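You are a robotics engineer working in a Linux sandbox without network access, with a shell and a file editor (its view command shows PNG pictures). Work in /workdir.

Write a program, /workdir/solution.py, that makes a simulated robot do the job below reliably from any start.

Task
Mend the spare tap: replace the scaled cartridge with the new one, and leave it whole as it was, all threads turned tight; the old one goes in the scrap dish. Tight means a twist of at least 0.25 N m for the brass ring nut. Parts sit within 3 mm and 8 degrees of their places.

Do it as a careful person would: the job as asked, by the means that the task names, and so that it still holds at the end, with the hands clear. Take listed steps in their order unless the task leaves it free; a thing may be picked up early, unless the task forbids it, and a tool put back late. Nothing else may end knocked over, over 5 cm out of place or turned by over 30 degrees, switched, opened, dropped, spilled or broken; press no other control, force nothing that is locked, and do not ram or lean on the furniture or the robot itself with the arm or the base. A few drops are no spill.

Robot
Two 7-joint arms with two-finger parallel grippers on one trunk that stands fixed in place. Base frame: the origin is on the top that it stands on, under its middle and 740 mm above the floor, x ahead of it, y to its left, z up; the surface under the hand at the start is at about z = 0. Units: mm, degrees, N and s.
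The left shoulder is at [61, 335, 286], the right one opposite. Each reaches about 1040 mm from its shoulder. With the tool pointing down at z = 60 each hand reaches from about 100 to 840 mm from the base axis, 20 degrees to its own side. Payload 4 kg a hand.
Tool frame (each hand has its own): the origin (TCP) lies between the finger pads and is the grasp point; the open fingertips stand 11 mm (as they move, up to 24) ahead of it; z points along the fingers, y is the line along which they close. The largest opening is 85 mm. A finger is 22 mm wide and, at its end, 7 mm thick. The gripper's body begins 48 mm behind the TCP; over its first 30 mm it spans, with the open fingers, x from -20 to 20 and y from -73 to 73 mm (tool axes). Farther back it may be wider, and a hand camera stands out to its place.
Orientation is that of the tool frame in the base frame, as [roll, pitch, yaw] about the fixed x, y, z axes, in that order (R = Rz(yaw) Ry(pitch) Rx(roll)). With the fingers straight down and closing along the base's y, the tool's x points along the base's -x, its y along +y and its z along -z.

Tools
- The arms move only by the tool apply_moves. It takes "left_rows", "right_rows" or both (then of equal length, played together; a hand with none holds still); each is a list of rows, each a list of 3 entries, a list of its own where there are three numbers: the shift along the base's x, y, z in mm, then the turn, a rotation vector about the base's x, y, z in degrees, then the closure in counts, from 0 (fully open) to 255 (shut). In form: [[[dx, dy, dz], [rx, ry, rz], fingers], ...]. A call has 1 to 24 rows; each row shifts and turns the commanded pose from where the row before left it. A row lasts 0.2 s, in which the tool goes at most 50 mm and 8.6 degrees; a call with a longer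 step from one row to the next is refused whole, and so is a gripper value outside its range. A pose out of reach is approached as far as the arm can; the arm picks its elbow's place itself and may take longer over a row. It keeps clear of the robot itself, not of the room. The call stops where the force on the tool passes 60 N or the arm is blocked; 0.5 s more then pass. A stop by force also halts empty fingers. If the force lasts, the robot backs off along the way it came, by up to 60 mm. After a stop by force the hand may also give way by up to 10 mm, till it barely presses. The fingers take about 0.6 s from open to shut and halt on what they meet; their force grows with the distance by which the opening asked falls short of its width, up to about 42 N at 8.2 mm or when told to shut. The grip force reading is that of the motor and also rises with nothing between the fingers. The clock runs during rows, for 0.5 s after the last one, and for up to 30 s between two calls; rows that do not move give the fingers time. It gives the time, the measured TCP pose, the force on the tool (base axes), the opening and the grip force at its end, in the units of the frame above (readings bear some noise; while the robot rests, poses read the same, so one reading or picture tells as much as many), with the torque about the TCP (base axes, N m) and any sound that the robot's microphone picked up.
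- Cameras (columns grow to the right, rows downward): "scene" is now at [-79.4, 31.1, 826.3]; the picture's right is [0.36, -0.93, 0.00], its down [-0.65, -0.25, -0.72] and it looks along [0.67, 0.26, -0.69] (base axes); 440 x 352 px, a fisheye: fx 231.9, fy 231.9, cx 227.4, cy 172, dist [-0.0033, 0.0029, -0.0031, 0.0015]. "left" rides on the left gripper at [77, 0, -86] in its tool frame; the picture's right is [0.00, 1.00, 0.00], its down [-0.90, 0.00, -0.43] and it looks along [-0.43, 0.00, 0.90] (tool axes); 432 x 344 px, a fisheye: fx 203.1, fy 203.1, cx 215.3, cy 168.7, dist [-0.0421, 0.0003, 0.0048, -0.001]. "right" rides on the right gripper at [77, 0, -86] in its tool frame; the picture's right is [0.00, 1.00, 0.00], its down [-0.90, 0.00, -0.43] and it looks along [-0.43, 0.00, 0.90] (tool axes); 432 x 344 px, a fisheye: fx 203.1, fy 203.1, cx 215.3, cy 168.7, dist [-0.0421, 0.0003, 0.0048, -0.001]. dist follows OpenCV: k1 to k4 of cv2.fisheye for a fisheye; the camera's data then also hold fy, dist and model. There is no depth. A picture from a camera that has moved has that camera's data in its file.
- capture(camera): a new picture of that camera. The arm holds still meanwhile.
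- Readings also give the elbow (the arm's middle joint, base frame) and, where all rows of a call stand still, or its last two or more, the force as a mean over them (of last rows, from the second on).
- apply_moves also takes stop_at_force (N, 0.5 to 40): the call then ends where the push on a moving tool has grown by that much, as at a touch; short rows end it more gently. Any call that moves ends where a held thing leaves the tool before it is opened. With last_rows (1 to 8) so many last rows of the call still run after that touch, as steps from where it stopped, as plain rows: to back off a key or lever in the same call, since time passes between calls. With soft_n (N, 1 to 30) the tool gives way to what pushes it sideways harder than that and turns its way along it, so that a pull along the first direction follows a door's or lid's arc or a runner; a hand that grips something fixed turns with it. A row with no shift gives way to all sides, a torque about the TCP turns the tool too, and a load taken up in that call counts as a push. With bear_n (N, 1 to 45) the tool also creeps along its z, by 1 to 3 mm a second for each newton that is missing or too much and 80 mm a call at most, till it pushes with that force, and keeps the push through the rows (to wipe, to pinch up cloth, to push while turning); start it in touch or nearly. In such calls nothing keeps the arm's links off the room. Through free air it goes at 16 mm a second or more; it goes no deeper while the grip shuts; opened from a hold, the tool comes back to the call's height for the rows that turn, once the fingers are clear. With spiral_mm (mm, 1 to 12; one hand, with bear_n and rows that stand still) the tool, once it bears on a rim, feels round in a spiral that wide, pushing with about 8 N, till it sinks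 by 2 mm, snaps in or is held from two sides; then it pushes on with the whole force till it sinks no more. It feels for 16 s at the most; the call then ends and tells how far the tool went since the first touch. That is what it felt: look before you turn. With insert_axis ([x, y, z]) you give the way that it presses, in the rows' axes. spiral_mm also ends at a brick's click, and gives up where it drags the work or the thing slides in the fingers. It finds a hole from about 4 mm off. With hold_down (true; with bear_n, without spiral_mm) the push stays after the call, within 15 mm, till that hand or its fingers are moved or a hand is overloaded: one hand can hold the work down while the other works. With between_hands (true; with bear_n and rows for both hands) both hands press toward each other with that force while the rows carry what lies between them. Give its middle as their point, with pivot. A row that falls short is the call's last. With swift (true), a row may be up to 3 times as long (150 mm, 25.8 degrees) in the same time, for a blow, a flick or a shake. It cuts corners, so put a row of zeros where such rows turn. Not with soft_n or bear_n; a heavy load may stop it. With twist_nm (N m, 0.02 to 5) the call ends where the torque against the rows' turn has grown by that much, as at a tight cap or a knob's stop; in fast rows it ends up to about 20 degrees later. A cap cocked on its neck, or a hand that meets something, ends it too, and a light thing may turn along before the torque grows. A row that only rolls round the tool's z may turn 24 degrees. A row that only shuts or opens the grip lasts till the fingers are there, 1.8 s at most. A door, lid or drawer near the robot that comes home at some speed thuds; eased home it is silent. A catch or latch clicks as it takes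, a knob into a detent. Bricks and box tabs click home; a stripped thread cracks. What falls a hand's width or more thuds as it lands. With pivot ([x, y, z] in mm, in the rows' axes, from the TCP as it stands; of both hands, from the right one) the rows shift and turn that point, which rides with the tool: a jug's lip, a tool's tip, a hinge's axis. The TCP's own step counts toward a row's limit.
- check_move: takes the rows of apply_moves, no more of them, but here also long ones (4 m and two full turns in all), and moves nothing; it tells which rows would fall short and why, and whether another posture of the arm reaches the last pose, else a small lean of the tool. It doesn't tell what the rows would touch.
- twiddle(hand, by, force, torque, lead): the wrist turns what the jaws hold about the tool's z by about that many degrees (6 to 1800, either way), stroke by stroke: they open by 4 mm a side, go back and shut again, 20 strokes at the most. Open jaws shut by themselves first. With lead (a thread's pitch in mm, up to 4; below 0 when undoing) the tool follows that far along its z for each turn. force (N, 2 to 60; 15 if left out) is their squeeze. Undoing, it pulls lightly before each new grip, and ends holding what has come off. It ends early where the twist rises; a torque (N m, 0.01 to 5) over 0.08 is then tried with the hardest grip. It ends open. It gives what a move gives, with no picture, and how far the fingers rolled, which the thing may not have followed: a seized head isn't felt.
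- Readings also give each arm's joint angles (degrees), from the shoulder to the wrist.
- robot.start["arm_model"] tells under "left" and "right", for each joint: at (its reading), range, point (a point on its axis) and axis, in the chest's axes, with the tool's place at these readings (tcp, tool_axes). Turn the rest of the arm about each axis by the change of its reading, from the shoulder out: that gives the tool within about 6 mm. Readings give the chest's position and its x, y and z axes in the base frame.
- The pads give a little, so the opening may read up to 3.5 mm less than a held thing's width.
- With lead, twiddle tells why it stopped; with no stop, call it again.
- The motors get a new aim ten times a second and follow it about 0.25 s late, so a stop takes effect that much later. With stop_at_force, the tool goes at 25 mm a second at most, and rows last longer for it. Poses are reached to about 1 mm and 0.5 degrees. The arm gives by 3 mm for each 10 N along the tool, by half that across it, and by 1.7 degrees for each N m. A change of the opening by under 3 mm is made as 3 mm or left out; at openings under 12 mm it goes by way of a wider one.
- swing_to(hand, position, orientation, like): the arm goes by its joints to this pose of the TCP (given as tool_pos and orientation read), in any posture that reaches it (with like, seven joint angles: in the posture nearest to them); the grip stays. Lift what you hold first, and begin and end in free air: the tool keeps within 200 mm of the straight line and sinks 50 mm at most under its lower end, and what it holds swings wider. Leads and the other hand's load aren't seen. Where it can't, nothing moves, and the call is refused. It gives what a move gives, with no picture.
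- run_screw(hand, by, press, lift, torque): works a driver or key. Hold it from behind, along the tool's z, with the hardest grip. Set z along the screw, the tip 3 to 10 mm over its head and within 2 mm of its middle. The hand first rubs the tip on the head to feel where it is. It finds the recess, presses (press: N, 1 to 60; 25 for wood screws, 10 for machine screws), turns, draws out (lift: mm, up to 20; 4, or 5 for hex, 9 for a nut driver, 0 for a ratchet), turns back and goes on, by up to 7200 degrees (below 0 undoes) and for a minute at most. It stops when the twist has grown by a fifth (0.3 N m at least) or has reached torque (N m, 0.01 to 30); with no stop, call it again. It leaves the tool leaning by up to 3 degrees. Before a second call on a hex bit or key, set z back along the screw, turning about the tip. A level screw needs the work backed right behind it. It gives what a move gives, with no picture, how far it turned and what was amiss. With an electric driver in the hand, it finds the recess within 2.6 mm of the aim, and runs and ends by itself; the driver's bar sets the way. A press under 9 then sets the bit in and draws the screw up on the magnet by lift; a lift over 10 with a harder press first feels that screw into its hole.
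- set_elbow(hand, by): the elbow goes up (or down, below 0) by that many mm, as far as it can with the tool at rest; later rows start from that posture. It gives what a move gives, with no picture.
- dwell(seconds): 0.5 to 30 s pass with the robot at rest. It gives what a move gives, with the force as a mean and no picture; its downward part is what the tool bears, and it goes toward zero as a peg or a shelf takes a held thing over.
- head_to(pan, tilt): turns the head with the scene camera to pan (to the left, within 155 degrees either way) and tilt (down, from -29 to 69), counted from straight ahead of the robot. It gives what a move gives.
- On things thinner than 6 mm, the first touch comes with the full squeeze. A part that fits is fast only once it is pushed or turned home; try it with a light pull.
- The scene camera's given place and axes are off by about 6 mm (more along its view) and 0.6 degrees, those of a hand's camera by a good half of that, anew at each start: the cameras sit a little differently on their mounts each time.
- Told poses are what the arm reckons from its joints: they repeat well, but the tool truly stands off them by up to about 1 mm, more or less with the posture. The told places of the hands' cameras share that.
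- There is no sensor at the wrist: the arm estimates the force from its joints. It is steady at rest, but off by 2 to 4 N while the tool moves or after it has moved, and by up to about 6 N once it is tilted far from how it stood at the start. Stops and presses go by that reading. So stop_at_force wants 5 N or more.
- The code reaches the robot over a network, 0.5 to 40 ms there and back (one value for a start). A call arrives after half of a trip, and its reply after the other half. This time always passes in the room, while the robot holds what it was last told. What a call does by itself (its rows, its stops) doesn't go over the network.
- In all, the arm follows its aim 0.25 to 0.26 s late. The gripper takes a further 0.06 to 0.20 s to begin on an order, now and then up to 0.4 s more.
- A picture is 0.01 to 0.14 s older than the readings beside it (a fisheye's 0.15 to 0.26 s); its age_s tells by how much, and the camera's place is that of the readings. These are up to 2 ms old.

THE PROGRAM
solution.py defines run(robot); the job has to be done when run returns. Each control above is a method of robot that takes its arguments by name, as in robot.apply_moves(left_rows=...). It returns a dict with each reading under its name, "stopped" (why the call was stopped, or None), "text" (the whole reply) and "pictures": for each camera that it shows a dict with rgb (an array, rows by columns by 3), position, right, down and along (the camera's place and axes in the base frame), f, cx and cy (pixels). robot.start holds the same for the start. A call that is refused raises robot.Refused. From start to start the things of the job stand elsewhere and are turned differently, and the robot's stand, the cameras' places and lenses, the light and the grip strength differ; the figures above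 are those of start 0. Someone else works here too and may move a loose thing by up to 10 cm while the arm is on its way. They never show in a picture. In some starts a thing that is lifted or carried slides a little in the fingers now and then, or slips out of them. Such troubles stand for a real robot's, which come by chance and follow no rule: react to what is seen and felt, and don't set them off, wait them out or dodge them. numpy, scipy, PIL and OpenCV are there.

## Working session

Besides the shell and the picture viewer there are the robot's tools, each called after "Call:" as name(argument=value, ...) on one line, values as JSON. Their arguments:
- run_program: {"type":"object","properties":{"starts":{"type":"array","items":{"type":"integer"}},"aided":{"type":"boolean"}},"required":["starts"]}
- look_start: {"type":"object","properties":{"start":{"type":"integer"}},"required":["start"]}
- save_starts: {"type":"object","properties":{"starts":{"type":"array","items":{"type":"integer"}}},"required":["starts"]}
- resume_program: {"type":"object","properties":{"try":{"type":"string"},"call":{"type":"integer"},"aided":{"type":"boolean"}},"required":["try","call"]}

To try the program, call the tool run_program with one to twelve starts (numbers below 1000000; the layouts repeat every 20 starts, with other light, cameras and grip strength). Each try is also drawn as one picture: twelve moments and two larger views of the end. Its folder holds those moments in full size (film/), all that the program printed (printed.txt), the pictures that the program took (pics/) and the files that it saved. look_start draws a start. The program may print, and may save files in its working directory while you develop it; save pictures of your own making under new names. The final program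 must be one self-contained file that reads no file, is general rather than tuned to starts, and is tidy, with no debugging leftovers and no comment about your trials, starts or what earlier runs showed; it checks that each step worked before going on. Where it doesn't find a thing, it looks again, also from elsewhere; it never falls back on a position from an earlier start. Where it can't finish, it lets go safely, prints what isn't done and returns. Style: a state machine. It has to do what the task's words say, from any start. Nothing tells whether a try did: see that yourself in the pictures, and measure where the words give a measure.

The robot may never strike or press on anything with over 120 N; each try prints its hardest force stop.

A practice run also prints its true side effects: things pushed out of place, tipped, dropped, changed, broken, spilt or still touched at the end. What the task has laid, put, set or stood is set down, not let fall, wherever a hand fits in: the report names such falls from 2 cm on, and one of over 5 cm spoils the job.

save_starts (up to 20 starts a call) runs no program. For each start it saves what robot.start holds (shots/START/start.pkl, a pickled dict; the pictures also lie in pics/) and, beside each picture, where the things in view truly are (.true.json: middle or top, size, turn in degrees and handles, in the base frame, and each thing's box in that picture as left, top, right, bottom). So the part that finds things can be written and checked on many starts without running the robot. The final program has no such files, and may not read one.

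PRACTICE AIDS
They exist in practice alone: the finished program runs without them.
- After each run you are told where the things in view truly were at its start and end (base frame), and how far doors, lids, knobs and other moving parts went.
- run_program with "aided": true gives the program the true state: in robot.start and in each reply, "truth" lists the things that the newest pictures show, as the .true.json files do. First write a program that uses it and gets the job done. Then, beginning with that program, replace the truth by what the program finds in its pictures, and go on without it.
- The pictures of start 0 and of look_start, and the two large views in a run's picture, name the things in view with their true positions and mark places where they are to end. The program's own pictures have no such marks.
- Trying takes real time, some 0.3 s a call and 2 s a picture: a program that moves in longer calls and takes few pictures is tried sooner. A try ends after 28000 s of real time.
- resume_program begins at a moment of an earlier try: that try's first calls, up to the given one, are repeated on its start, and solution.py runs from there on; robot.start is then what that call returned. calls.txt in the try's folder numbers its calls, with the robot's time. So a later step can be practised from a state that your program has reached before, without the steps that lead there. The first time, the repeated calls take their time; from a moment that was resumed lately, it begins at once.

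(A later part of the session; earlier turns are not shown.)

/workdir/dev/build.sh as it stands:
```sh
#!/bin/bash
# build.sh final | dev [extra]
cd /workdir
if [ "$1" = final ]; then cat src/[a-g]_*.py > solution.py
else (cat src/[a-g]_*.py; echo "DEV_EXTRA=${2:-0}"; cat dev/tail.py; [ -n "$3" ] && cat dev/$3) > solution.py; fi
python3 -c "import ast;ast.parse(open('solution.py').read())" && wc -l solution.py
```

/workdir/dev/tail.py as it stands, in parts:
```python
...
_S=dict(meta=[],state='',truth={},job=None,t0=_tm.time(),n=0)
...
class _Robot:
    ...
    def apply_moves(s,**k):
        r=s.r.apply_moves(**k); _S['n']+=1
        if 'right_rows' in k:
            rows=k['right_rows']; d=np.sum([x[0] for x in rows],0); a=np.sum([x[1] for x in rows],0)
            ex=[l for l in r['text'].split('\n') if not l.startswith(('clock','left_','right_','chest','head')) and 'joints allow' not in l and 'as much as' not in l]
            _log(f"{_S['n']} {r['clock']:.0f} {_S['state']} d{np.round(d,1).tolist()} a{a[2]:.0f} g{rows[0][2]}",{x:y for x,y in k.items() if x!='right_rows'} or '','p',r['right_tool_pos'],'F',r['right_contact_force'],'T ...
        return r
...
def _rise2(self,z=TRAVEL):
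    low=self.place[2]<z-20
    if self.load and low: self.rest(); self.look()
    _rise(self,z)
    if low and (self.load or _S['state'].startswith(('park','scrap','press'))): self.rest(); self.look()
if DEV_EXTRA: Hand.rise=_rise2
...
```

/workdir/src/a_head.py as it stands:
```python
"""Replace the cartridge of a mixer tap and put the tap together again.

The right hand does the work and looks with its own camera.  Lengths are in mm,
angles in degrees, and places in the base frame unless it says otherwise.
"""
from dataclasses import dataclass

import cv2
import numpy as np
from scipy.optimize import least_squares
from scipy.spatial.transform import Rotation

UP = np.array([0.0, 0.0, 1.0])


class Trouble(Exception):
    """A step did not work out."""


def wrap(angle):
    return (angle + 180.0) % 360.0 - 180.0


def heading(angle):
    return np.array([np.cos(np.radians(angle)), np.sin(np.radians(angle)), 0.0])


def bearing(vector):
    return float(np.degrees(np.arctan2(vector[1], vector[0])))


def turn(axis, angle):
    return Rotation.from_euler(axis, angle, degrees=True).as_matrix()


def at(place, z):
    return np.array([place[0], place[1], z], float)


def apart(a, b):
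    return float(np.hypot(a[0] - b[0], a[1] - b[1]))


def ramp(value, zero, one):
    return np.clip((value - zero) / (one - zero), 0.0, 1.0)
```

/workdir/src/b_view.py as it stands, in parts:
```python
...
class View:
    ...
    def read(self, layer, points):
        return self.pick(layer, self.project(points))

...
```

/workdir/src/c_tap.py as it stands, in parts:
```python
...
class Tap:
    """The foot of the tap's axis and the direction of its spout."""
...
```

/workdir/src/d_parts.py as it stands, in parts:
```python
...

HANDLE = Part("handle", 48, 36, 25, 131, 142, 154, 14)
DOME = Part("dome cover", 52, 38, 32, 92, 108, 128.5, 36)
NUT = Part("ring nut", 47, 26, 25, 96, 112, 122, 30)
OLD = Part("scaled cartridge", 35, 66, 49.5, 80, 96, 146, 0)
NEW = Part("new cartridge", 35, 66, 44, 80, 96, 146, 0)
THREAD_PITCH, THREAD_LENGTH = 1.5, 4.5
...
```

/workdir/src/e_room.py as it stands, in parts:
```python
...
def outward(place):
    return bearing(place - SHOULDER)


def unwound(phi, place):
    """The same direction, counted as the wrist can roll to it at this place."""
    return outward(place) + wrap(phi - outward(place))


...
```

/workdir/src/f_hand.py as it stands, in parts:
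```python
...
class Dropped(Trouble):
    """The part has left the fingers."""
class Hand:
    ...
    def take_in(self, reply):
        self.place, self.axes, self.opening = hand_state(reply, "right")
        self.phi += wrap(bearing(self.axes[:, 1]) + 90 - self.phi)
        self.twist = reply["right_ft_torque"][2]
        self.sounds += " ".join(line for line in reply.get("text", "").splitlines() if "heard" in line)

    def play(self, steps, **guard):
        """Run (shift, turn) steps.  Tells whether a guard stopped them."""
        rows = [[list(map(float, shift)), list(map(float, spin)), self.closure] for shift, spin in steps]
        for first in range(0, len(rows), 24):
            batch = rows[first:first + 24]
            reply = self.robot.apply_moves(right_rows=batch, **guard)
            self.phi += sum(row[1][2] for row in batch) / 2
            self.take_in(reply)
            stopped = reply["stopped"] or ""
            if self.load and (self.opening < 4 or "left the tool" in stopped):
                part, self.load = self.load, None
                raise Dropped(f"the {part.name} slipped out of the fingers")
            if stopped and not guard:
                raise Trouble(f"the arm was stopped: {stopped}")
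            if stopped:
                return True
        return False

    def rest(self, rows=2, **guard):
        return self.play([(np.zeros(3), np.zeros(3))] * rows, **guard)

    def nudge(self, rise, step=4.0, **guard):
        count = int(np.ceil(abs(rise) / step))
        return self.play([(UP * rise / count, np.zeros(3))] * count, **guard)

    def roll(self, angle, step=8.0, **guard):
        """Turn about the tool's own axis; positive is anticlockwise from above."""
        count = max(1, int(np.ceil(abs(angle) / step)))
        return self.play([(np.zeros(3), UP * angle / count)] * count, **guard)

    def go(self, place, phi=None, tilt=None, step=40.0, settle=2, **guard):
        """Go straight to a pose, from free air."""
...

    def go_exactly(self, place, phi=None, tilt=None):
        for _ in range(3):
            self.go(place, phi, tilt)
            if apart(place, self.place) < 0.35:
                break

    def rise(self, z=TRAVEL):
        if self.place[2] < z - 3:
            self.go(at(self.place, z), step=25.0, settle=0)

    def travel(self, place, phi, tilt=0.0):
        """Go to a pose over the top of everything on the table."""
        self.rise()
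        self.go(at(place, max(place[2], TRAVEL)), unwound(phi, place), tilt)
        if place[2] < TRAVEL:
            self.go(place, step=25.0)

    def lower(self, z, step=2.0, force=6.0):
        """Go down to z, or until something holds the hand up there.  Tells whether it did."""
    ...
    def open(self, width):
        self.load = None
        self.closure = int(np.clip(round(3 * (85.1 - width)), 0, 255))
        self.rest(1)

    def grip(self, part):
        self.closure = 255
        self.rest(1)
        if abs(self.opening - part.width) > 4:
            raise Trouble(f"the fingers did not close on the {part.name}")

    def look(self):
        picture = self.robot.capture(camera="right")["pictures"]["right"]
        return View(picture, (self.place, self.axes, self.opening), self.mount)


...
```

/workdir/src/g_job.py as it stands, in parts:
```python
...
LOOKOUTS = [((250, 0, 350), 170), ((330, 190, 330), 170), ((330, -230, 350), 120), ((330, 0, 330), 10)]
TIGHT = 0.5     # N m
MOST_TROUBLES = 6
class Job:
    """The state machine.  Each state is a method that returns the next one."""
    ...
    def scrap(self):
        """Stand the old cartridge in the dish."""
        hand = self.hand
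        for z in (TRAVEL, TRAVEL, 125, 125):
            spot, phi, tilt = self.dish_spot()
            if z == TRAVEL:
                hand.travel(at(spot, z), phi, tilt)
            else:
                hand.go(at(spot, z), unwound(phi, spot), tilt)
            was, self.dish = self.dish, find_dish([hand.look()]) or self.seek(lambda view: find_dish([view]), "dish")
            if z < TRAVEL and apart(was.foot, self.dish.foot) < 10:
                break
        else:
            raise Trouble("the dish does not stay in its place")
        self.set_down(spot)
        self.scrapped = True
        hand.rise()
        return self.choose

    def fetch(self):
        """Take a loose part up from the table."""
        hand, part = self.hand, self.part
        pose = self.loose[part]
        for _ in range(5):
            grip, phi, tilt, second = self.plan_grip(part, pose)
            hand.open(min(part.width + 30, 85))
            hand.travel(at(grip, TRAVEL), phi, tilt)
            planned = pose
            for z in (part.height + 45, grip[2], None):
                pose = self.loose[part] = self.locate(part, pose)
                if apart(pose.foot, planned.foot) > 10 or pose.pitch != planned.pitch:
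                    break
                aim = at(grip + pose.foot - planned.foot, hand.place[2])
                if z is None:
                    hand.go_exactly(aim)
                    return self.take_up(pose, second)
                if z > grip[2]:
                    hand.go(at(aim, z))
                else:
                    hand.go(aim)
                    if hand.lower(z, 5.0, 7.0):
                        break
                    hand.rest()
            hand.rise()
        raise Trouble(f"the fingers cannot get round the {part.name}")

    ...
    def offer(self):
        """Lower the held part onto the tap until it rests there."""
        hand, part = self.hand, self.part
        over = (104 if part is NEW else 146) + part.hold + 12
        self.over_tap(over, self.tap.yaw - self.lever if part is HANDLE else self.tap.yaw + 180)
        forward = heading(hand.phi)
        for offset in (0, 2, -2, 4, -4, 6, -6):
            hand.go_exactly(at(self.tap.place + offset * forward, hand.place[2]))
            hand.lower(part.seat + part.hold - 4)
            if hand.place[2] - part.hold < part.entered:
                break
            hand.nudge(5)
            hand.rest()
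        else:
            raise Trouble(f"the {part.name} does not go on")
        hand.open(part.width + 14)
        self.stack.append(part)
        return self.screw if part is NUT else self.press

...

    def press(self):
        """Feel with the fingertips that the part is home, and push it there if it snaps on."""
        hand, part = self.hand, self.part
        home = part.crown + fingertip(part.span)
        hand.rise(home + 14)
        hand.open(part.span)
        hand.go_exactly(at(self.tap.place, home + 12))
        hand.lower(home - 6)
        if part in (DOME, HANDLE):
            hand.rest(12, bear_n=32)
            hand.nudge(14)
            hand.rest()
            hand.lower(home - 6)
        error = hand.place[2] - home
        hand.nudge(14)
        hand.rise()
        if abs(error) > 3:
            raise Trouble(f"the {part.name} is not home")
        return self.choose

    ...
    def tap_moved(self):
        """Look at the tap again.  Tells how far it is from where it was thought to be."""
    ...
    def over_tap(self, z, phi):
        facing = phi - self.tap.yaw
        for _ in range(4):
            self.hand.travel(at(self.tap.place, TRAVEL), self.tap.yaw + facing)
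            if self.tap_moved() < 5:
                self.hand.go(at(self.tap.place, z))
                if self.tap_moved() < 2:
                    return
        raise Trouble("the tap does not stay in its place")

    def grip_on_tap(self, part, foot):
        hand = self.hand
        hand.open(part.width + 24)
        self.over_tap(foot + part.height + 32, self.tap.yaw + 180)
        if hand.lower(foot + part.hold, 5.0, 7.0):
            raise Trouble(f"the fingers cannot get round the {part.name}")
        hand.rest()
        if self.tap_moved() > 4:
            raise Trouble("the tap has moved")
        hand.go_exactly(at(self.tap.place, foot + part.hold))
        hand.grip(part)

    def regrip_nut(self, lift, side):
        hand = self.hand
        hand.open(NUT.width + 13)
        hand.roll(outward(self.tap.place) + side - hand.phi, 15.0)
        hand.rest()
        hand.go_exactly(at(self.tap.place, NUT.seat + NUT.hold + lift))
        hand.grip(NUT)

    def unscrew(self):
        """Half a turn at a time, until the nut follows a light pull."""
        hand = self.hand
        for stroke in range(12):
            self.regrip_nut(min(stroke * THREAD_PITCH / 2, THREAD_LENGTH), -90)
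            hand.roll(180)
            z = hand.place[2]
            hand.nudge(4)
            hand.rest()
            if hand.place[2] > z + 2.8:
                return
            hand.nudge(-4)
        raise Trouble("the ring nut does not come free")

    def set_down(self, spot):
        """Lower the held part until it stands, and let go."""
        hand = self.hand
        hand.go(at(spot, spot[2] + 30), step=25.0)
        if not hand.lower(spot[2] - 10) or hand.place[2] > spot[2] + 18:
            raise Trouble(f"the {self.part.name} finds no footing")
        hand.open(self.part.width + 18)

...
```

View /workdir/runs/017_start1/film.png

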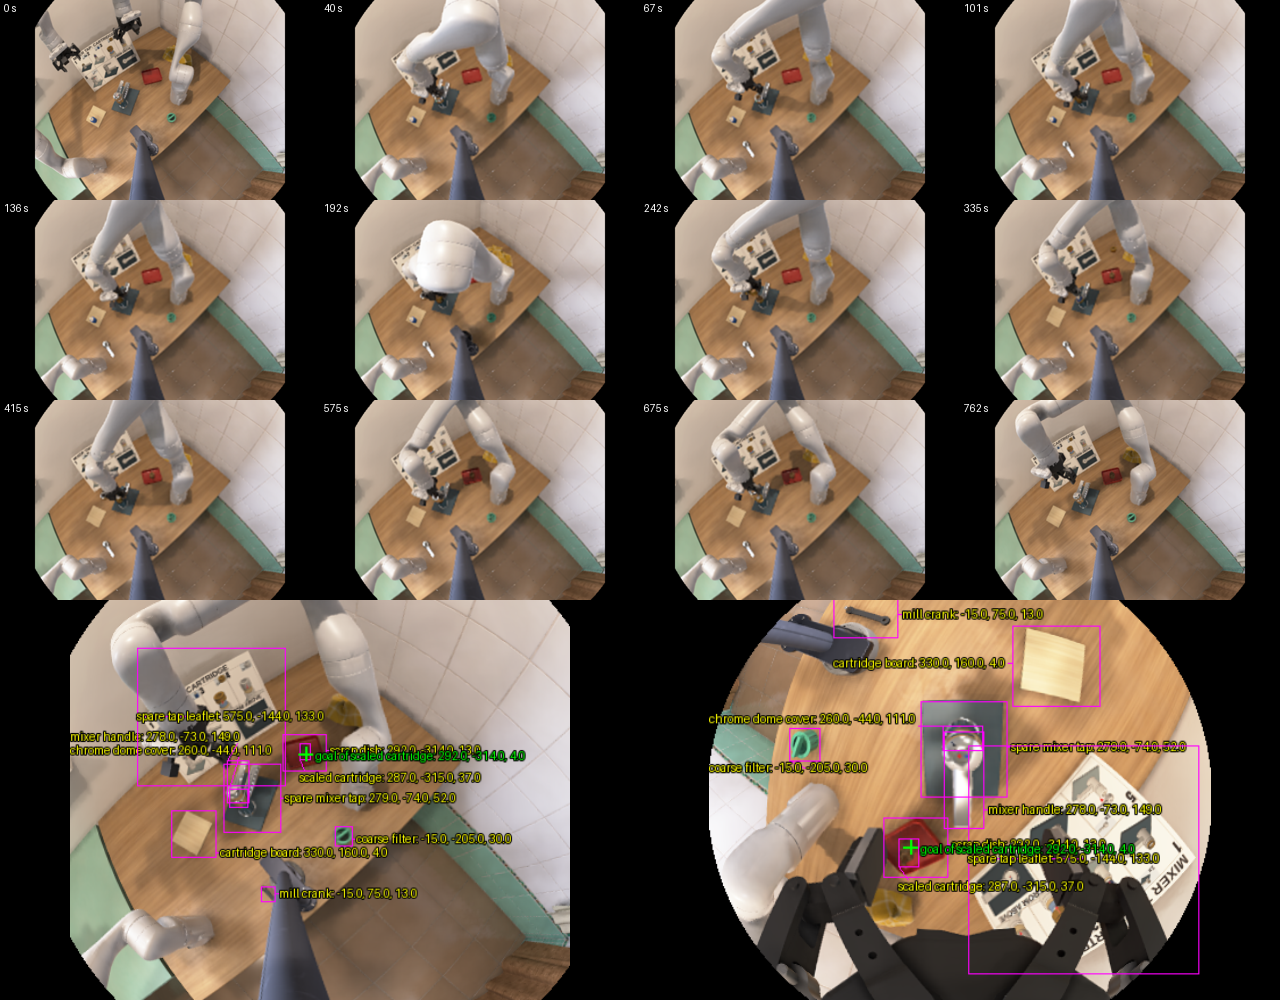

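```bash
cd /workdir/runs/017_start1 && f(){ sed "s/{'stop_at_force': \([0-9.]*\)}/sf\1/; s/, /,/g; s/ j7 [-0-9.]*//; s/stopped in row.*the torque grew.*/TWIST/" | cut -c1-170; }; grep "offer:new\|press:new\|offer:ring" log.txt | grep -v "g0 " | f | tail -19; echo; grep "screw:ring" log.txt | grep twist | f;  grep "press:ring" log.txt | grep STOP | f; echo; grep "offer:dome" log.txt | f | sed -n '4,18p;43,60p'; grep "press:dome\|offer:handle\|press:handle" log.txt | f | grep "STOP\|bear\|heard"
```

```text
233 331 offer:new d[0.0,0.0,0.0] a0 g108  p [260.5,-44.9,127.1] F [-0.6,0.1,2.0] Tz 0.21 w 49.3  
234 332 press:new d[0.0,0.0,56.9] a-0 g108  p [259.7,-45.3,184.6] F [-1.4,1.1,-1.0] Tz -0.04 w 49.3  
235 333 press:new d[0.0,0.0,0.0] a0 g108  p [259.5,-45.3,183.8] F [-1.5,1.0,0.2] Tz 0.0 w 49.3  
237 334 press:new d[0.0,0.0,0.0] a0 g255  p [259.5,-45.3,183.8] F [-1.6,1.0,0.0] Tz 0.0 w 0.0  
238 335 press:new d[0.7,0.2,-1.8] a-0 g255  p [260.4,-45.2,181.9] F [-2.4,2.4,-0.2] Tz -0.09 w 0.0  
239 338 press:new d[0.0,0.0,-17.9] a0 g255 sf6.0 p [260.9,-44.8,169.8] F [-3.9,1.0,1.6] Tz 0.04 w 0.0 STOP 
240 339 press:new d[0.0,0.0,-5.8] a0 g255 sf6.0 p [261.0,-44.7,169.8] F [-1.6,-0.3,1.8] Tz -0.01 w 0.0 STOP 
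241 340 press:new d[0.0,0.0,14.0] a0 g255  p [260.3,-45.3,184.0] F [-3.0,1.5,-1.6] Tz 0.03 w 0.0  
242 341 press:new d[0.0,0.0,31.0] a0 g255  p [260.3,-45.6,215.0] F [-0.7,1.5,-0.9] Tz 0.06 w 0.0  
243 342 press:new d[0.0,0.0,0.0] a0 g255  p [260.4,-45.5,214.5] F [-1.2,1.6,-1.1] Tz 0.07 w 0.0  
265 372 offer:ring d[-215.7,441.4,0.0] a126 g255  p [259.6,-44.6,214.2] F [-2.3,-0.5,-1.5] Tz 0.09 w 47.3  
267 374 offer:ring d[0.6,-0.7,-31.2] a-0 g255  p [260.9,-45.3,183.3] F [-1.3,-0.8,-1.3] Tz 0.12 w 47.3  
269 375 offer:ring d[-0.7,-0.1,0.0] a0 g255  p [260.6,-45.9,183.9] F [-2.6,-0.5,-1.5] Tz 0.01 w 47.3  
270 376 offer:ring d[-0.4,0.5,-0.6] a0 g255  p [259.6,-45.0,183.1] F [-2.3,0.0,-0.4] Tz 0.09 w 47.3  
271 377 offer:ring d[0.6,-0.4,0.2] a0 g255  p [260.3,-46.1,182.6] F [-2.4,1.0,-0.3] Tz 0.01 w 47.3  
272 382 offer:ring d[0.0,0.0,-47.7] a0 g255 sf6.0 p [260.6,-45.6,135.2] F [-2.5,1.0,-0.2] Tz 0.19 w 47.3  
273 384 offer:ring d[0.0,0.0,-17.9] a0 g255 sf6.0 p [260.7,-44.3,125.9] F [-2.6,0.9,0.1] Tz 0.05 w 47.3 STOP 
274 386 offer:ring d[0.0,0.0,-8.9] a0 g255 sf6.0 p [260.7,-44.3,125.9] F [-2.8,0.8,0.3] Tz 0.05 w 47.3 STOP 
275 386 offer:ring d[0.0,0.0,0.0] a0 g72  p [260.5,-45.8,125.6] F [-0.4,2.0,1.0] Tz 0.05 w 61.5  

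282 399 screw:ring d[0.0,0.0,0.0] a-180 g255 {'twist_nm': 0.5} p [260.6,-44.0,125.2] F [-2.3,4.3,2.3] Tz 0.1 w 47.3  
289 415 screw:ring d[0.0,0.0,0.0] a-180 g255 {'twist_nm': 0.5} p [261.2,-44.9,124.6] F [0.9,2.7,2.4] Tz 0.11 w 47.3  
296 429 screw:ring d[0.0,0.0,0.0] a-180 g255 {'twist_nm': 0.5} p [260.8,-44.3,123.7] F [-1.4,3.2,1.5] Tz 0.09 w 47.3  
305 445 screw:ring d[0.0,0.0,0.0] a-180 g255 {'twist_nm': 0.5} p [260.6,-43.9,123.4] F [-0.1,4.9,3.5] Tz 0.12 w 47.3  
312 459 screw:ring d[0.0,0.0,0.0] a-180 g255 {'twist_nm': 0.5} p [261.0,-44.4,121.6] F [-0.2,3.8,-0.1] Tz 0.09 w 47.3  
319 473 screw:ring d[0.0,0.0,0.0] a-180 g255 {'twist_nm': 0.5} p [260.9,-44.2,121.1] F [0.3,1.6,-0.2] Tz 0.27 w 47.3  
328 487 screw:ring d[0.0,0.0,0.0] a-180 g255 {'twist_nm': 0.5} p [261.3,-45.0,121.0] F [-1.4,2.1,0.5] Tz -0.37 w 46.2 STOP ['TWIST
335 495 screw:ring d[0.0,0.0,0.0] a-40 g255 {'twist_nm': 0.5} p [260.7,-44.0,120.4] F [-2.6,2.4,0.9] Tz -0.13 w 46.2 STOP ['TWIST
344 505 press:ring d[0.0,0.0,-17.8] a0 g165 sf6.0 p [260.4,-44.8,145.4] F [-1.6,0.7,1.8] Tz 0.06 w 29.6 STOP 
345 506 press:ring d[0.0,0.0,-5.7] a0 g165 sf6.0 p [260.5,-44.8,145.4] F [-1.7,-0.2,1.7] Tz 0.07 w 29.9 STOP 

376 540 offer:dome d[0.4,-0.3,0.0] a0 g255  p [260.2,-44.3,190.7] F [-2.3,1.7,-1.3] Tz 0.21 w 52.0  
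377 541 offer:dome d[-0.2,-0.8,-0.3] a0 g255  p [260.2,-45.7,190.4] F [-1.6,1.8,-1.0] Tz 0.16 w 52.0  
378 545 offer:dome d[0.0,0.0,-46.9] a0 g255 sf6.0 p [260.0,-46.2,154.1] F [-0.8,2.0,1.0] Tz 0.11 w 52.0 STOP 
379 546 offer:dome d[0.0,0.0,-34.1] a0 g255 sf6.0 p [260.0,-46.2,154.1] F [-0.6,1.9,0.3] Tz 0.12 w 52.0 STOP 
380 547 offer:dome d[0.0,0.0,5.0] a0 g255  p [260.0,-45.7,159.0] F [-3.1,0.5,-0.9] Tz 0.18 w 52.0  
381 548 offer:dome d[0.0,0.0,0.0] a0 g255  p [259.8,-45.7,158.8] F [-3.0,0.5,-1.1] Tz 0.17 w 52.0  
382 549 offer:dome d[-0.8,2.3,0.0] a0 g255  p [259.1,-43.6,158.5] F [-2.8,0.5,-1.7] Tz 0.15 w 52.0  
383 551 offer:dome d[0.0,0.0,-38.5] a0 g255 sf6.0 p [259.4,-44.0,154.5] F [-0.3,0.2,0.6] Tz 0.13 w 52.0 STOP 
384 552 offer:dome d[0.0,0.0,-34.5] a0 g255 sf6.0 p [259.3,-43.8,154.3] F [-1.9,-0.2,0.7] Tz 0.1 w 52.0 STOP 
385 553 offer:dome d[0.0,0.0,5.0] a0 g255  p [259.1,-43.5,159.1] F [-1.4,0.0,-0.4] Tz -0.04 w 52.0  
386 554 offer:dome d[0.0,0.0,0.0] a0 g255  p [259.0,-43.7,158.9] F [-1.4,0.0,-0.5] Tz -0.04 w 52.0  
387 555 offer:dome d[2.0,-3.1,0.0] a0 g255  p [261.2,-46.3,159.7] F [-2.4,0.6,-1.3] Tz -0.04 w 52.0  
388 556 offer:dome d[-0.2,-0.5,-0.8] a0 g255  p [261.0,-46.6,158.6] F [-2.2,-0.4,-0.5] Tz -0.04 w 52.0  
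389 558 offer:dome d[0.0,0.0,-38.6] a0 g255 sf6.0 p [260.7,-47.2,154.3] F [-2.1,-1.0,0.7] Tz -0.03 w 52.0 STOP 
390 559 offer:dome d[0.0,0.0,-34.3] a0 g255 sf6.0 p [260.9,-47.0,153.8] F [-2.6,1.1,0.4] Tz -0.05 w 52.0 STOP 
482 675 offer:dome d[47.9,-119.6,-1.0] a-39 g255  p [260.3,-44.8,214.5] F [-2.1,3.0,-0.3] Tz 0.16 w 51.3  
484 677 offer:dome d[-0.4,-0.2,-24.5] a0 g255  p [259.9,-44.8,190.1] F [-1.7,-0.5,0.1] Tz 0.03 w 51.3  
486 678 offer:dome d[0.3,-0.1,0.0] a-0 g255  p [259.9,-44.7,190.1] F [-2.4,1.2,0.2] Tz 0.08 w 51.3  
487 683 offer:dome d[0.0,0.0,-46.7] a0 g255 sf6.0 p [260.2,-44.7,144.1] F [-2.7,1.3,0.9] Tz 0.03 w 51.3  
488 686 offer:dome d[0.0,0.0,-23.4] a0 g255 sf6.0 p [260.1,-44.5,125.6] F [-2.1,1.2,3.3] Tz -0.06 w 51.3 STOP 
489 688 offer:dome d[0.0,0.0,-5.6] a0 g255 sf6.0 p [260.1,-44.5,125.6] F [-3.0,0.0,2.4] Tz -0.04 w 51.3 STOP 
490 688 offer:dome d[0.0,0.0,0.0] a0 g57  p [260.1,-44.5,125.5] F [-3.5,0.1,0.9] Tz -0.04 w 66.3  
498 697 press:dome d[0.0,0.0,-18.8] a0 g147 sf6.0 p [260.2,-44.5,153.2] F [-2.4,0.3,1.5] Tz 0.17 w 36.4 STOP 
499 698 press:dome d[0.0,0.0,-7.2] a0 g147 sf6.0 p [260.3,-44.3,153.2] F [-3.1,-0.2,1.5] Tz 0.08 w 36.4 STOP 
500 701 press:dome d[0.0,0.0,0.0] a0 g147 {'bear_n': 32} p [260.7,-43.7,151.5] F [-2.6,-5.4,32.4] Tz 0.04 w 34.7  ['heard: snap']
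501 702 press:dome d[0.0,0.0,14.0] a0 g147  p [261.2,-43.7,152.4] F [-1.5,0.6,3.1] Tz 0.05 w 32.0 STOP ['stopped in row 2 (right hand): the held thing left the tool; the 
527 736 offer:handle d[0.0,0.0,-31.5] a0 g255 sf6.0 p [260.5,-44.6,157.5] F [-0.5,0.4,-0.5] Tz 0.12 w 47.9 STOP 
528 737 offer:handle d[0.0,0.0,-5.5] a0 g255 sf6.0 p [260.6,-44.6,157.2] F [0.2,1.0,2.0] Tz 0.14 w 47.9 STOP 
537 747 press:handle d[0.0,0.0,-18.4] a0 g213 sf6.0 p [259.6,-45.0,181.1] F [-2.3,0.9,0.0] Tz 0.09 w 13.6 STOP 
538 748 press:handle d[0.0,0.0,-9.3] a0 g213 sf6.0 p [259.9,-45.0,181.1] F [-2.0,0.2,2.4] Tz 0.06 w 13.6 STOP 
539 751 press:handle d[0.0,0.0,0.0] a0 g213 {'bear_n': 32} p [260.4,-44.1,179.7] F [-3.0,-6.0,33.5] Tz 0.07 w 15.0  ['heard: snap']
542 754 press:handle d[0.0,0.0,-8.8] a0 g213 sf6.0 p [260.2,-45.1,179.9] F [-2.2,-0.2,1.0] Tz 0.01 w 13.6 STOP 
543 756 press:handle d[0.0,0.0,-8.1] a0 g213 sf6.0 p [260.0,-45.3,179.9] F [-2.8,-0.6,2.0] Tz 0.02 w 13.6 STOP 
```

```bash
cd /workdir && sed -n '335,338p;375,378p' runs/017_start1/calls.txt | cut -c1-120; grep -E "^(33[5-7]|37[5-7]|52[2-6]|22[6-9]) " runs/017_start1/log.txt | cut -c1-110
python3 - <<'EOF'
s=open('src/f_hand.py').read()
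a=s.index('        rows = [[list(map'); b=s.index('    def rest(')
s=s[:a]+'''        rows = [[list(map(float, shift)), list(map(float, spin)), self.closure] for shift, spin in steps]
        while rows:
            batch, rows = rows[:24], rows[24:]
            reply = self.robot.apply_moves(right_rows=batch, **guard)
            self.phi += sum(row[1][2] for row in batch) / 2
            self.take_in(reply)
            stopped = reply["stopped"] or ""
            if self.load and (self.opening < 4 or "left the tool" in stopped):
                part, self.load = self.load, None
                raise Dropped(f"the {part.name} slipped out of the fingers")
            if "left the tool" in stopped:
                done = re.search(r"row (\\d+)", stopped)
                rows = batch[max(int(done[1]), 1) if done else 1:] + rows
            elif stopped and not guard:
                raise Trouble(f"the arm was stopped: {stopped}")
            elif stopped:
                return True
        return False

'''+s[b:]
open('src/f_hand.py','w').write(s)
s=open('src/a_head.py').read().replace('from dataclasses','import re\nfrom dataclasses')
open('src/a_head.py','w').write(s)
EOF
cat > dev/x1.py <<'EOF'
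def run(robot):
    j=Job(_Robot(robot)); _S['job']=j; h=j.hand; h.closure=255; h.load=DOME
    C=np.array([260.3,-44.6,0])
    for off,kw in (((1.6,0),{}),((0,-2.5),{}),((-2.5,2.5),{}),((0,1.5),dict(spiral_mm=2.5)),((3,0),dict(bear_n=4))):
        h.go_exactly(at(C+[*off,0],160)); h.lower(140)
        k=dict(bear_n=8,spiral_mm=5); k.update(kw)
        if h.place[2]>145: h.rest(4,**k)
        if h.place[2]<150: h.nudge(10); h.rest()
        h.rise(162)
EOF
dev/build.sh dev 0 x1.py
```

```text
335 495.3 s apply_moves
336 496.3 s apply_moves
337 497.2 s apply_moves
338 498.1 s apply_moves
375 538.4 s apply_moves
376 539.5 s apply_moves
377 540.7 s apply_moves
378 545.3 s apply_moves
227 322 offer:new d[-0.2, 0.4, -54.5] a-0 g255  p [260.7, -45.7, 160.8] F [-1.2, 0.0, -0.5] Tz 0.12 w 34.7 j7 
229 323 offer:new d[-0.5, 0.6, 0.0] a-0 g255  p [260.4, -44.1, 160.7] F [-2.0, -0.3, 0.8] Tz 0.01 w 34.7 j7 51
335 495 screw:ring d[0.0, 0.0, 0.0] a-40 g255 {'twist_nm': 0.5} p [260.7, -44.0, 120.4] F [-2.6, 2.4, 0.9] Tz 
336 496 screw:ring d[0.0, 0.0, 0.0] a0 g72  p [260.7, -44.3, 120.3] F [-1.8, 2.0, -0.7] Tz 0.16 w 60.9 j7 43.6
337 497 press:ring d[0.0, 0.0, 39.4] a-0 g72  p [260.4, -43.8, 159.9] F [-1.9, 0.9, -1.2] Tz 0.2 w 60.9 j7 48.
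375 538 offer:dome d[-0.3, 0.4, 0.0] a0 g255  p [259.6, -44.8, 190.4] F [-2.8, -0.2, 0.0] Tz 0.04 w 52.0 j7 30
376 540 offer:dome d[0.4, -0.3, 0.0] a0 g255  p [260.2, -44.3, 190.7] F [-2.3, 1.7, -1.3] Tz 0.21 w 52.0 j7 29
377 541 offer:dome d[-0.2, -0.8, -0.3] a0 g255  p [260.2, -45.7, 190.4] F [-1.6, 1.8, -1.0] Tz 0.16 w 52.0 j7 
522 729 offer:handle d[-0.8, -0.5, -31.7] a-0 g255  p [258.1, -44.3, 183.2] F [-2.2, 0.9, 2.1] Tz 0.16 w 47.9 
524 730 offer:handle d[1.9, -0.8, 0.0] a-0 g255  p [260.8, -44.9, 183.1] F [-1.4, 0.5, -0.9] Tz 0.09 w 47.9 j7
525 732 offer:handle d[-0.8, -0.2, 0.1] a-0 g255  p [260.2, -45.7, 183.8] F [-1.7, 1.4, -0.2] Tz 0.01 w 47.9 j
526 733 offer:handle d[-0.2, 0.6, -0.6] a-0 g255  p [259.1, -45.1, 183.5] F [-1.2, 0.4, -1.1] Tz 0.03 w 47.9 j
1033 solution.py
```

Call:
resume_program(try="017_start1", call=377, aided=true)

```text
start 1: the program ran to its end; ended at 601 s after 36 calls; force stops 0; side effects: tap dome is still touched; picture: runs/018_start1/film.png
truly, at the start (base frame, mm): spare mixer tap middle [279.0, -74.0, 52.0], turned -59.0 degrees; new cartridge middle [307.0, 182.0, 41.0], turned -118.0 degrees; chrome dome cover middle [261.0, -44.0, 111.0], turned -59.0 degrees; mixer handle middle [279.0, -74.0, 149.0], turned -59.0 degrees; scrap dish top [292.0, -314.0, 4.0], turned -117.0 degrees; spare tap leaflet middle [575.0, -144.0, 133.0], turned -94.0 degrees; scrap dish middle [292.0, -314.0, 13.0], turned -117.0 degrees; cartridge board middle [330.0, 160.0, 4.0], turned -64.0 degrees
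truly, at the end (base frame, mm): spare mixer tap middle [279.0, -74.0, 52.0], turned -59.0 degrees; new cartridge middle [260.0, -45.0, 113.0], turned -107.0 degrees; brass ring nut middle [260.0, -44.0, 109.0], turned -100.0 degrees; chrome dome cover middle [260.0, -44.0, 149.0], turned -60.0 degrees; mixer handle middle [94.0, 208.0, 18.0], turned -180.0 degrees; scaled cartridge middle [287.0, -315.0, 37.0], turned -175.0 degrees; scrap dish top [292.0, -314.0, 4.0], turned -117.0 degrees; cartridge board middle [330.0, 160.0, 4.0], turned -64.0 degrees; scrap dish middle [292.0, -314.0, 13.0], turned -117.0 degrees; spare tap leaflet middle [575.0, -144.0, 133.0], turned -94.0 degrees; mill crank middle [-15.0, 75.0, 13.0], turned -178.0 degrees; coarse filter middle [-15.0, -205.0, 30.0], turned -95.0 degrees
```

```bash
cd /workdir && cat > dev/f.sh <<'EOF'
sed "s/{'stop_at_force': \([0-9.]*\)}/sf\1/; s/, /,/g; s/ j7 [-0-9.]*//; s/stopped in row.*the torque grew.*/TWIST/; s/d\[0.0,0.0,0.0\] //; s/ a-\?0 / /" | cut -c1-${1:-170}
EOF
d=$(ls -d runs/* | tail -1); grep -A1 -B1 spiral $d/log.txt | bash dev/f.sh 420
```

```text
9 552  d[0.0,0.0,-14.5] g255 sf6.0 p [259.5,-46.5,154.3] F [-2.4,0.8,-0.1] Tz 0.01 w 52.0 STOP 
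10 557  g255 {'bear_n': 8,'spiral_mm': 5} p [260.7,-44.9,125.7] F [-0.9,1.8,0.6] Tz 0.07 w 52.0 STOP ['the right tool went since the first touch: [1.3,2.0,-28.5]','stopped in row 4 (right hand): it sank and bears again,or is held from two sides; the commanded pose is now the measured one']
11 558  d[0.0,0.0,10.0] g255  p [260.5,-44.7,135.5] F [0.3,1.5,-1.0] Tz 0.18 w 52.0  
--
16 564  d[0.0,0.0,-14.2] g255 sf6.0 p [257.9,-42.0,153.9] F [-1.3,-0.8,1.0] Tz 0.15 w 52.0 STOP 
17 571  g255 {'bear_n': 8,'spiral_mm': 5} p [260.6,-44.5,125.7] F [-0.3,1.4,2.2] Tz 0.11 w 52.0 STOP ['the right tool went since the first touch: [2.8,-3.0,-27.9]','stopped in row 4 (right hand): it sank and bears again,or is held from two sides; the commanded pose is now the measured one']
18 572  d[0.0,0.0,10.0] g255  p [260.4,-45.0,135.4] F [-2.0,2.7,-2.4] Tz 0.09 w 52.0  
--
32 589  d[0.0,0.0,-15.2] g255 sf6.0 p [263.8,-44.5,154.7] F [-0.5,1.2,0.1] Tz 0.0 w 52.0 STOP 
33 598  g255 {'bear_n': 4,'spiral_mm': 5} p [260.4,-44.2,125.2] F [-0.9,-0.7,2.2] Tz 0.0 w 52.0 STOP ['the right tool went since the first touch: [-3.4,0.4,-28.5]','stopped in row 4 (right hand): it sank and bears again,or is held from two sides; the commanded pose is now the measured one']
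34 599  d[0.0,0.0,10.0] g255  p [260.5,-44.2,135.5] F [-1.3,-0.4,-1.2] Tz 0.01 w 52.0  
```

```bash
cd /workdir && cat > dev/x2.py <<'EOF'
def run(robot):
    j=Job(_Robot(robot)); _S['job']=j; h=j.hand; h.closure=255; h.load=DOME
    C=np.array([260.5,-44.6,0]); j.tap=Tap(C,-59); phi=h.phi
    def trial(name,part,offs,top,block):
        _S['state']=name
        for off in offs:
            h.go(at(C+[*off,0],top)); h.go(at(C+[*off,0],top)); h.lower(part.seat+part.hold-4)
            if h.place[2]>block: h.rest(4,bear_n=8,spiral_mm=5)
            h.look(); h.nudge(8); h.rest(); h.rise(top)
    h.rise(); P=np.array([400.,40,0]); h.travel(at(P,215),phi); j.part=DOME; j.set_down(at(P,32)); h.rise()
    _S['state']='undo'
    h.open(64); h.travel(at(C,215),phi); h.go(at(C,121),step=10); h.go(at(C,121)); h.grip(NUT); h.rest()
    for i in range(8): h.roll(2.5,1.25); h.rest()
    j.unscrew(); h.load=NUT; h.nudge(12); h.rise(165); h.go(at(C,165),unwound(phi,C))
    trial('nut',NUT,[(2.5,0),(0,-3.5),(-5,0)],160,127.5)
    Q=np.array([200.,90,0]); h.travel(at(Q,215),phi); j.part=NUT; j.set_down(at(Q,25)); h.rise()
    h.open(56); h.travel(at(C,215),phi); h.go(at(C,129.5),step=10); h.grip(NEW); h.load=OLD; h.nudge(30)
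    trial('cart',OLD,[(2.8,0),(0,-4),(-3,3)],160,140)
    h.go(at(C,160)); h.lower(125)
    if h.place[2]>140: h.rest(4,bear_n=8,spiral_mm=5)
    h.open(56); h.rise()
    H=np.array([94+34.5,208,0]); h.open(76); h.travel(at(H,215),0); h.go(at(H,25),step=15); h.grip(HANDLE); h.load=HANDLE
    h.travel(at(C,215),121)
    trial('handle',HANDLE,[(1.5,0),(0,-2.5),(-3,2.5),(0,6)],178,161)
EOF
dev/build.sh dev 0 x2.py
```

```text
1048 solution.py
```

Call:
resume_program(try="017_start1", call=377, aided=true)

```text
start 1: the program ran to its end; ended at 916 s after 215 calls; force stops 0; side effects: tap handle is still touched; picture: runs/019_start1/film.png
truly, at the start (base frame, mm): spare mixer tap middle [279.0, -74.0, 52.0], turned -59.0 degrees; new cartridge middle [307.0, 182.0, 41.0], turned -118.0 degrees; chrome dome cover middle [261.0, -44.0, 111.0], turned -59.0 degrees; mixer handle middle [279.0, -74.0, 149.0], turned -59.0 degrees; scrap dish top [292.0, -314.0, 4.0], turned -117.0 degrees; spare tap leaflet middle [575.0, -144.0, 133.0], turned -94.0 degrees; scrap dish middle [292.0, -314.0, 13.0], turned -117.0 degrees; cartridge board middle [330.0, 160.0, 4.0], turned -64.0 degrees
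truly, at the end (base frame, mm): spare mixer tap middle [278.0, -74.0, 52.0], turned -59.0 degrees; new cartridge middle [260.0, -43.0, 113.0], turned -104.0 degrees; brass ring nut middle [199.0, 90.0, 13.0], turned 64.0 degrees; chrome dome cover middle [399.0, 40.0, 19.0], turned -61.0 degrees; mixer handle middle [276.0, -71.0, 174.0], turned -60.0 degrees; scaled cartridge middle [287.0, -315.0, 37.0], turned -175.0 degrees; scrap dish top [292.0, -314.0, 4.0], turned -117.0 degrees; cartridge board middle [330.0, 160.0, 4.0], turned -64.0 degrees; scrap dish middle [292.0, -314.0, 13.0], turned -117.0 degrees; spare tap leaflet middle [575.0, -144.0, 133.0], turned -94.0 degrees; mill crank middle [-15.0, 75.0, 13.0], turned -178.0 degrees; coarse filter middle [-15.0, -205.0, 30.0], turned -95.0 degrees
```

```bash
cd /workdir && d=$(ls -d runs/* | tail -1); grep " undo " $d/log.txt | sed -n '6,23p' | grep -o "Tz [-0-9.]*" | tr '\n' ' '; echo;  grep -B1 -A1 "spiral\|INHAND" $d/log.txt | grep "STOP\|INHAND" | sed "s/'stopped in row 4 (right hand): //; s/; the commanded pose.*//; s/the right tool went since the first touch/went/" | bash dev/f.sh 230
```

```text
Tz -0.18 Tz -0.32 Tz -0.06 Tz -0.35 Tz 0.0 Tz -0.15 Tz -0.11 Tz -0.18 Tz -0.02 Tz -0.16 Tz 0.27 Tz -0.17 Tz -0.14 Tz -0.32 Tz -0.25 Tz -0.44 Tz 0.21 Tz -0.01 
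106 707 nut d[0.0,0.0,-14.1] g255 sf6.0 p [263.1,-44.7,130.8] F [-1.9,0.8,0.4] Tz 0.15 w 46.2 STOP 
107 714 nut g255 {'bear_n': 8,'spiral_mm': 5} p [260.5,-44.2,125.8] F [-1.5,1.8,1.2] Tz 0.13 w 46.2 STOP ['went: [-2.1,0.4,-3.4]',it sank and bears again,or is held from two sides
   INHAND ring nut rel [0.5,-0.3,0.8] tilt 0 yaw -57 z 125.8
115 724 nut d[0.0,0.0,-14.0] g255 sf6.0 p [260.4,-47.6,131.1] F [-1.9,1.0,1.2] Tz 0.08 w 46.2 STOP 
116 730 nut g255 {'bear_n': 8,'spiral_mm': 5} p [260.7,-44.5,125.8] F [-0.4,1.8,1.7] Tz 0.0 w 46.2 STOP ['went: [-0.1,2.5,-5.5]',it sank and bears again,or is held from two sides
   INHAND ring nut rel [0.8,-0.3,0.8] tilt 0 yaw -56 z 125.8
124 738 nut d[0.0,0.0,-26.4] g255 sf6.0 p [256.1,-44.4,142.5] F [-1.1,0.8,0.3] Tz 0.16 w 46.2 STOP 
125 750 nut g255 {'bear_n': 8,'spiral_mm': 5} p [260.6,-44.4,125.8] F [-2.6,1.4,1.3] Tz 0.27 w 46.2 STOP ['went: [4.4,0.0,-5.3]',it sank and bears again,or is held from two sides
   INHAND ring nut rel [0.7,-0.4,0.8] tilt 0 yaw -56 z 125.8
145 780 cart d[0.0,0.0,-26.4] g255 sf6.0 p [262.5,-44.5,151.4] F [-2.7,-0.2,-0.1] Tz -0.1 w 34.7 STOP 
146 784 cart g255 {'bear_n': 8,'spiral_mm': 5} p [261.4,-45.3,129.6] F [-0.9,0.4,3.1] Tz 0.13 w 34.7 STOP ['went: [-1.1,-0.9,-22.0]',it sank and bears again,or is held from two sides
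   INHAND scaled cartridge rel [-245.0,-114.9,76.9] tilt 0 yaw 64 z 129.6
154 792 cart d[0.0,0.0,-27.9] g255 sf6.0 p [260.3,-48.2,153.3] F [-1.0,0.8,1.5] Tz -0.02 w 34.7 STOP 
155 798 cart g255 {'bear_n': 8,'spiral_mm': 5} p [261.0,-45.3,129.4] F [-2.3,0.7,1.4] Tz 0.09 w 34.7 STOP ['went: [0.9,2.8,-23.8]',it sank and bears again,or is held from two sides
   INHAND scaled cartridge rel [-246.8,-115.7,71.0] tilt 0 yaw 64 z 129.4
163 805 cart d[0.0,0.0,-28.0] g255 sf6.0 p [257.7,-42.1,153.5] F [-1.5,1.0,1.7] Tz 0.04 w 34.7 STOP 
164 812 cart g255 {'bear_n': 8,'spiral_mm': 5} p [260.3,-44.7,129.4] F [-2.3,0.7,1.7] Tz 0.14 w 34.7 STOP ['went: [2.6,-2.7,-24.0]',it sank and bears again,or is held from two sides
   INHAND scaled cartridge rel [-245.4,-114.9,77.8] tilt 0 yaw 64 z 129.4
184 848 handle d[0.0,0.0,-5.5] g255 sf6.0 p [261.3,-44.6,157.5] F [-3.4,0.6,1.4] Tz 0.13 w 47.9 STOP 
   INHAND handle rel [1.6,-0.3,0.5] tilt 0 yaw -180 z 157.5
192 855 handle d[0.0,0.0,-19.2] g255 sf6.0 p [260.4,-47.1,171.2] F [-0.8,1.0,0.6] Tz -0.05 w 47.9 STOP 
   INHAND handle rel [1.4,0.2,-1.8] tilt 0 yaw 178 z 155.2
201 882 handle d[0.0,0.0,-17.1] g255 sf6.0 p [257.5,-42.1,169.2] F [-2.1,0.2,1.5] Tz 0.04 w 47.9 STOP 
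202 893 handle g255 {'bear_n': 8,'spiral_mm': 5} p [258.3,-46.2,154.7] F [-0.9,1.6,-0.1] Tz 0.03 w 47.9 STOP ['went: [0.4,-4.0,-14.4]',it sank and bears again,or is held from two sides
   INHAND handle rel [1.2,0.1,-2.3] tilt 0 yaw 178 z 154.7
210 902 handle d[0.0,0.0,-16.5] g255 sf6.0 p [260.7,-37.8,168.5] F [-3.2,0.7,2.0] Tz 0.17 w 47.9 STOP 
211 914 handle g255 {'bear_n': 8,'spiral_mm': 5} p [259.6,-42.9,154.7] F [-2.2,0.9,2.0] Tz 0.0 w 47.9 STOP ['went: [-1.2,-5.4,-13.8]',it sank and bears again,or is held from two sides
   INHAND handle rel [1.1,-0.3,-2.3] tilt 0 yaw 178 z 154.7
```

```bash
cd /workdir && grep -E "^(19[3-9]|200) " runs/019_start1/log.txt | sed "s/the right tool went since the first touch/went/" | bash dev/f.sh 330; grep " undo " runs/019_start1/log.txt | sed -n '5,26p' | grep -o "a[0-9]* \|Tz [-0-9.]*\| w [0-9.]*" | tr '\n' ' '
```

```text
193 873 handle g255 {'bear_n': 8,'spiral_mm': 5} p [260.3,-44.4,155.2] F [10.3,-10.7,9.6] Tz -0.06 w 47.9  ['went: [-0.2,2.6,-2.1]']
195 874 handle d[0.0,0.0,8.0] g255  p [256.4,-42.5,158.7] F [7.4,-3.0,-2.3] Tz -0.1 w 47.9  
196 875 handle g255  p [256.5,-42.4,158.9] F [7.3,-2.7,-1.7] Tz -0.1 w 47.9  
197 876 handle d[0.0,0.0,19.1] g255  p [252.4,-41.5,178.5] F [-1.6,0.7,-4.6] Tz 0.1 w 47.9  
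198 877 handle d[5.1,-0.6,-0.5] g255  p [258.1,-41.8,178.2] F [-3.3,1.3,-1.3] Tz 0.01 w 47.9  
199 878 handle d[-0.6,-0.3,-0.2] g255  p [257.4,-42.5,178.2] F [-3.4,0.3,-0.7] Tz -0.07 w 47.9  
200 880 handle d[0.0,0.0,-26.2] g255 sf6.0 p [257.3,-42.2,169.1] F [-2.9,0.5,1.6] Tz 0.1 w 47.9 STOP 
a0  Tz 0.13  w 46.9 a0  Tz -0.18  w 46.9 a2  Tz -0.32  w 47.3 a0  Tz -0.06  w 47.3 a2  Tz -0.35  w 47.3 a0  Tz 0.0  w 47.3 a2  Tz -0.15  w 47.3 a0  Tz -0.11  w 47.3 a2  Tz -0.18  w 47.3 a0  Tz -0.02  w 47.3 a2  Tz -0.16  w 46.9 a0  Tz 0.27  w 46.9 a2  Tz -0.17  w 46.2 a0  Tz -0.14  w 46.2 a2  Tz -0.32  w 46.2 a0  Tz -0.25  w 46.2 a2  Tz -0.44  w 46.2 a0  Tz 0.21  w 46.2 a0  Tz -0.01  w 59.5 Tz -0.06  w 59.8 a0  Tz -0.04  w 59.5 Tz -0.08  w 59.8 
```

```bash
cd /workdir && python3 - <<'EOF'
s=open('src/g_job.py').read()
a=s.index('        forward = heading(hand.phi)'); b=s.index('    def press(')
s=s[:a]+'''        hand.go(at(self.tap.place, hand.place[2] - 6))
        hand.lower(part.seat + part.hold - 4)
        if hand.place[2] - part.hold > part.entered:
            hand.rest(4, bear_n=8, spiral_mm=6)
        if hand.place[2] - part.hold > part.entered:
            raise Trouble(f"the {part.name} does not go on")
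        hand.open(part.width + 14)
        self.stack.append(part)
        return self.screw if part is NUT else self.press

    def screw(self):
        """Run the nut down its thread and tighten it."""
        hand = self.hand
        turned, seated = 0.0, False
        for _ in range(14):
            self.regrip_nut(max(THREAD_LENGTH - THREAD_PITCH * turned / 360, 0), 90)
            before = hand.phi
            if seated:
                twists = []
                for _ in range(4):
                    hand.roll(-6, 2.0)
                    twists.append(hand.twist)
                if np.mean(twists[-2:]) > TIGHT:
                    hand.open(NUT.width + 14)
                    return self.press
            hand.nudge(-1.5)
            seated = hand.roll(outward(self.tap.place) - 90 - hand.phi, twist_nm=TIGHT)
            turned += before - hand.phi
        raise Trouble("the ring nut does not get tight")

'''+s[b:]
s=s.replace('''        hand.go_exactly(at(self.tap.place, home + 12))
        hand.lower(home - 6)
        if part in (DOME, HANDLE):
            hand.rest(12, bear_n=32)
            hand.nudge(14)
            hand.rest()
            hand.lower(home - 6)
        error = hand.place[2] - home
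        hand.nudge(14)
''','''        self.tap_moved()
        hand.go(at(self.tap.place, home + 10))
        hand.lower(home - 6)
        if part in (DOME, HANDLE):
            hand.rest(12, bear_n=32)
        error = hand.place[2] - home
        hand.nudge(14)
''').replace("        hand.rise(home + 14)\n        hand.open(part.span)\n","        hand.go(at(hand.place, home + 14), unwound(self.tap.yaw + 180, hand.place) if part is NUT else None)\n        hand.open(part.span)\n")
s=s.replace('''        hand.rest()
        hand.go_exactly(at(self.tap.place, NUT.seat + NUT.hold + lift))
''','''        hand.go(at(self.tap.place, NUT.seat + NUT.hold + lift))
''')
s=s.replace('''            hand.roll(180)
            z = hand.place[2]
            hand.nudge(4)
            hand.rest()
''','''            hand.roll(180, 12.0)
            if (stroke + 2) * THREAD_PITCH / 2 <= THREAD_LENGTH:
                continue
            z = hand.place[2]
            hand.nudge(4)
''')
s=s.replace("hand.go_exactly(","hand.go(").replace("TIGHT = 0.5 ","TIGHT = 0.45")
s=s.replace('''        hand.rest()
        if self.tap_moved() > 4:''','''        if self.tap_moved() > 4:''').replace('''                        break
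                    hand.rest()
''','''                        break
''')
open('src/g_job.py','w').write(s)
s=open('src/f_hand.py').read()
a=s.index('    def go_exactly'); b=s.index('    def rise(')
s=s[:a]+s[b:]
open('src/f_hand.py','w').write(s)
s=open('src/d_parts.py').read().replace("142, 154, 14)","142, 156, 14)").replace("96, 112, 122","96, 110, 122")
open('src/d_parts.py','w').write(s)
s=open('dev/tail.py').read()
s=s.replace("    if self.load and low: self.rest(); self.look()\n","    if self.load and low: self.look()\n").replace("    if low and (self.load or _S['state'].startswith(('park','scrap','press'))): self.rest(); self.look()","    if low and self.load: self.look()")
open('dev/tail.py','w').write(s)
EOF
dev/build.sh dev 1
```

```text
1014 solution.py
```

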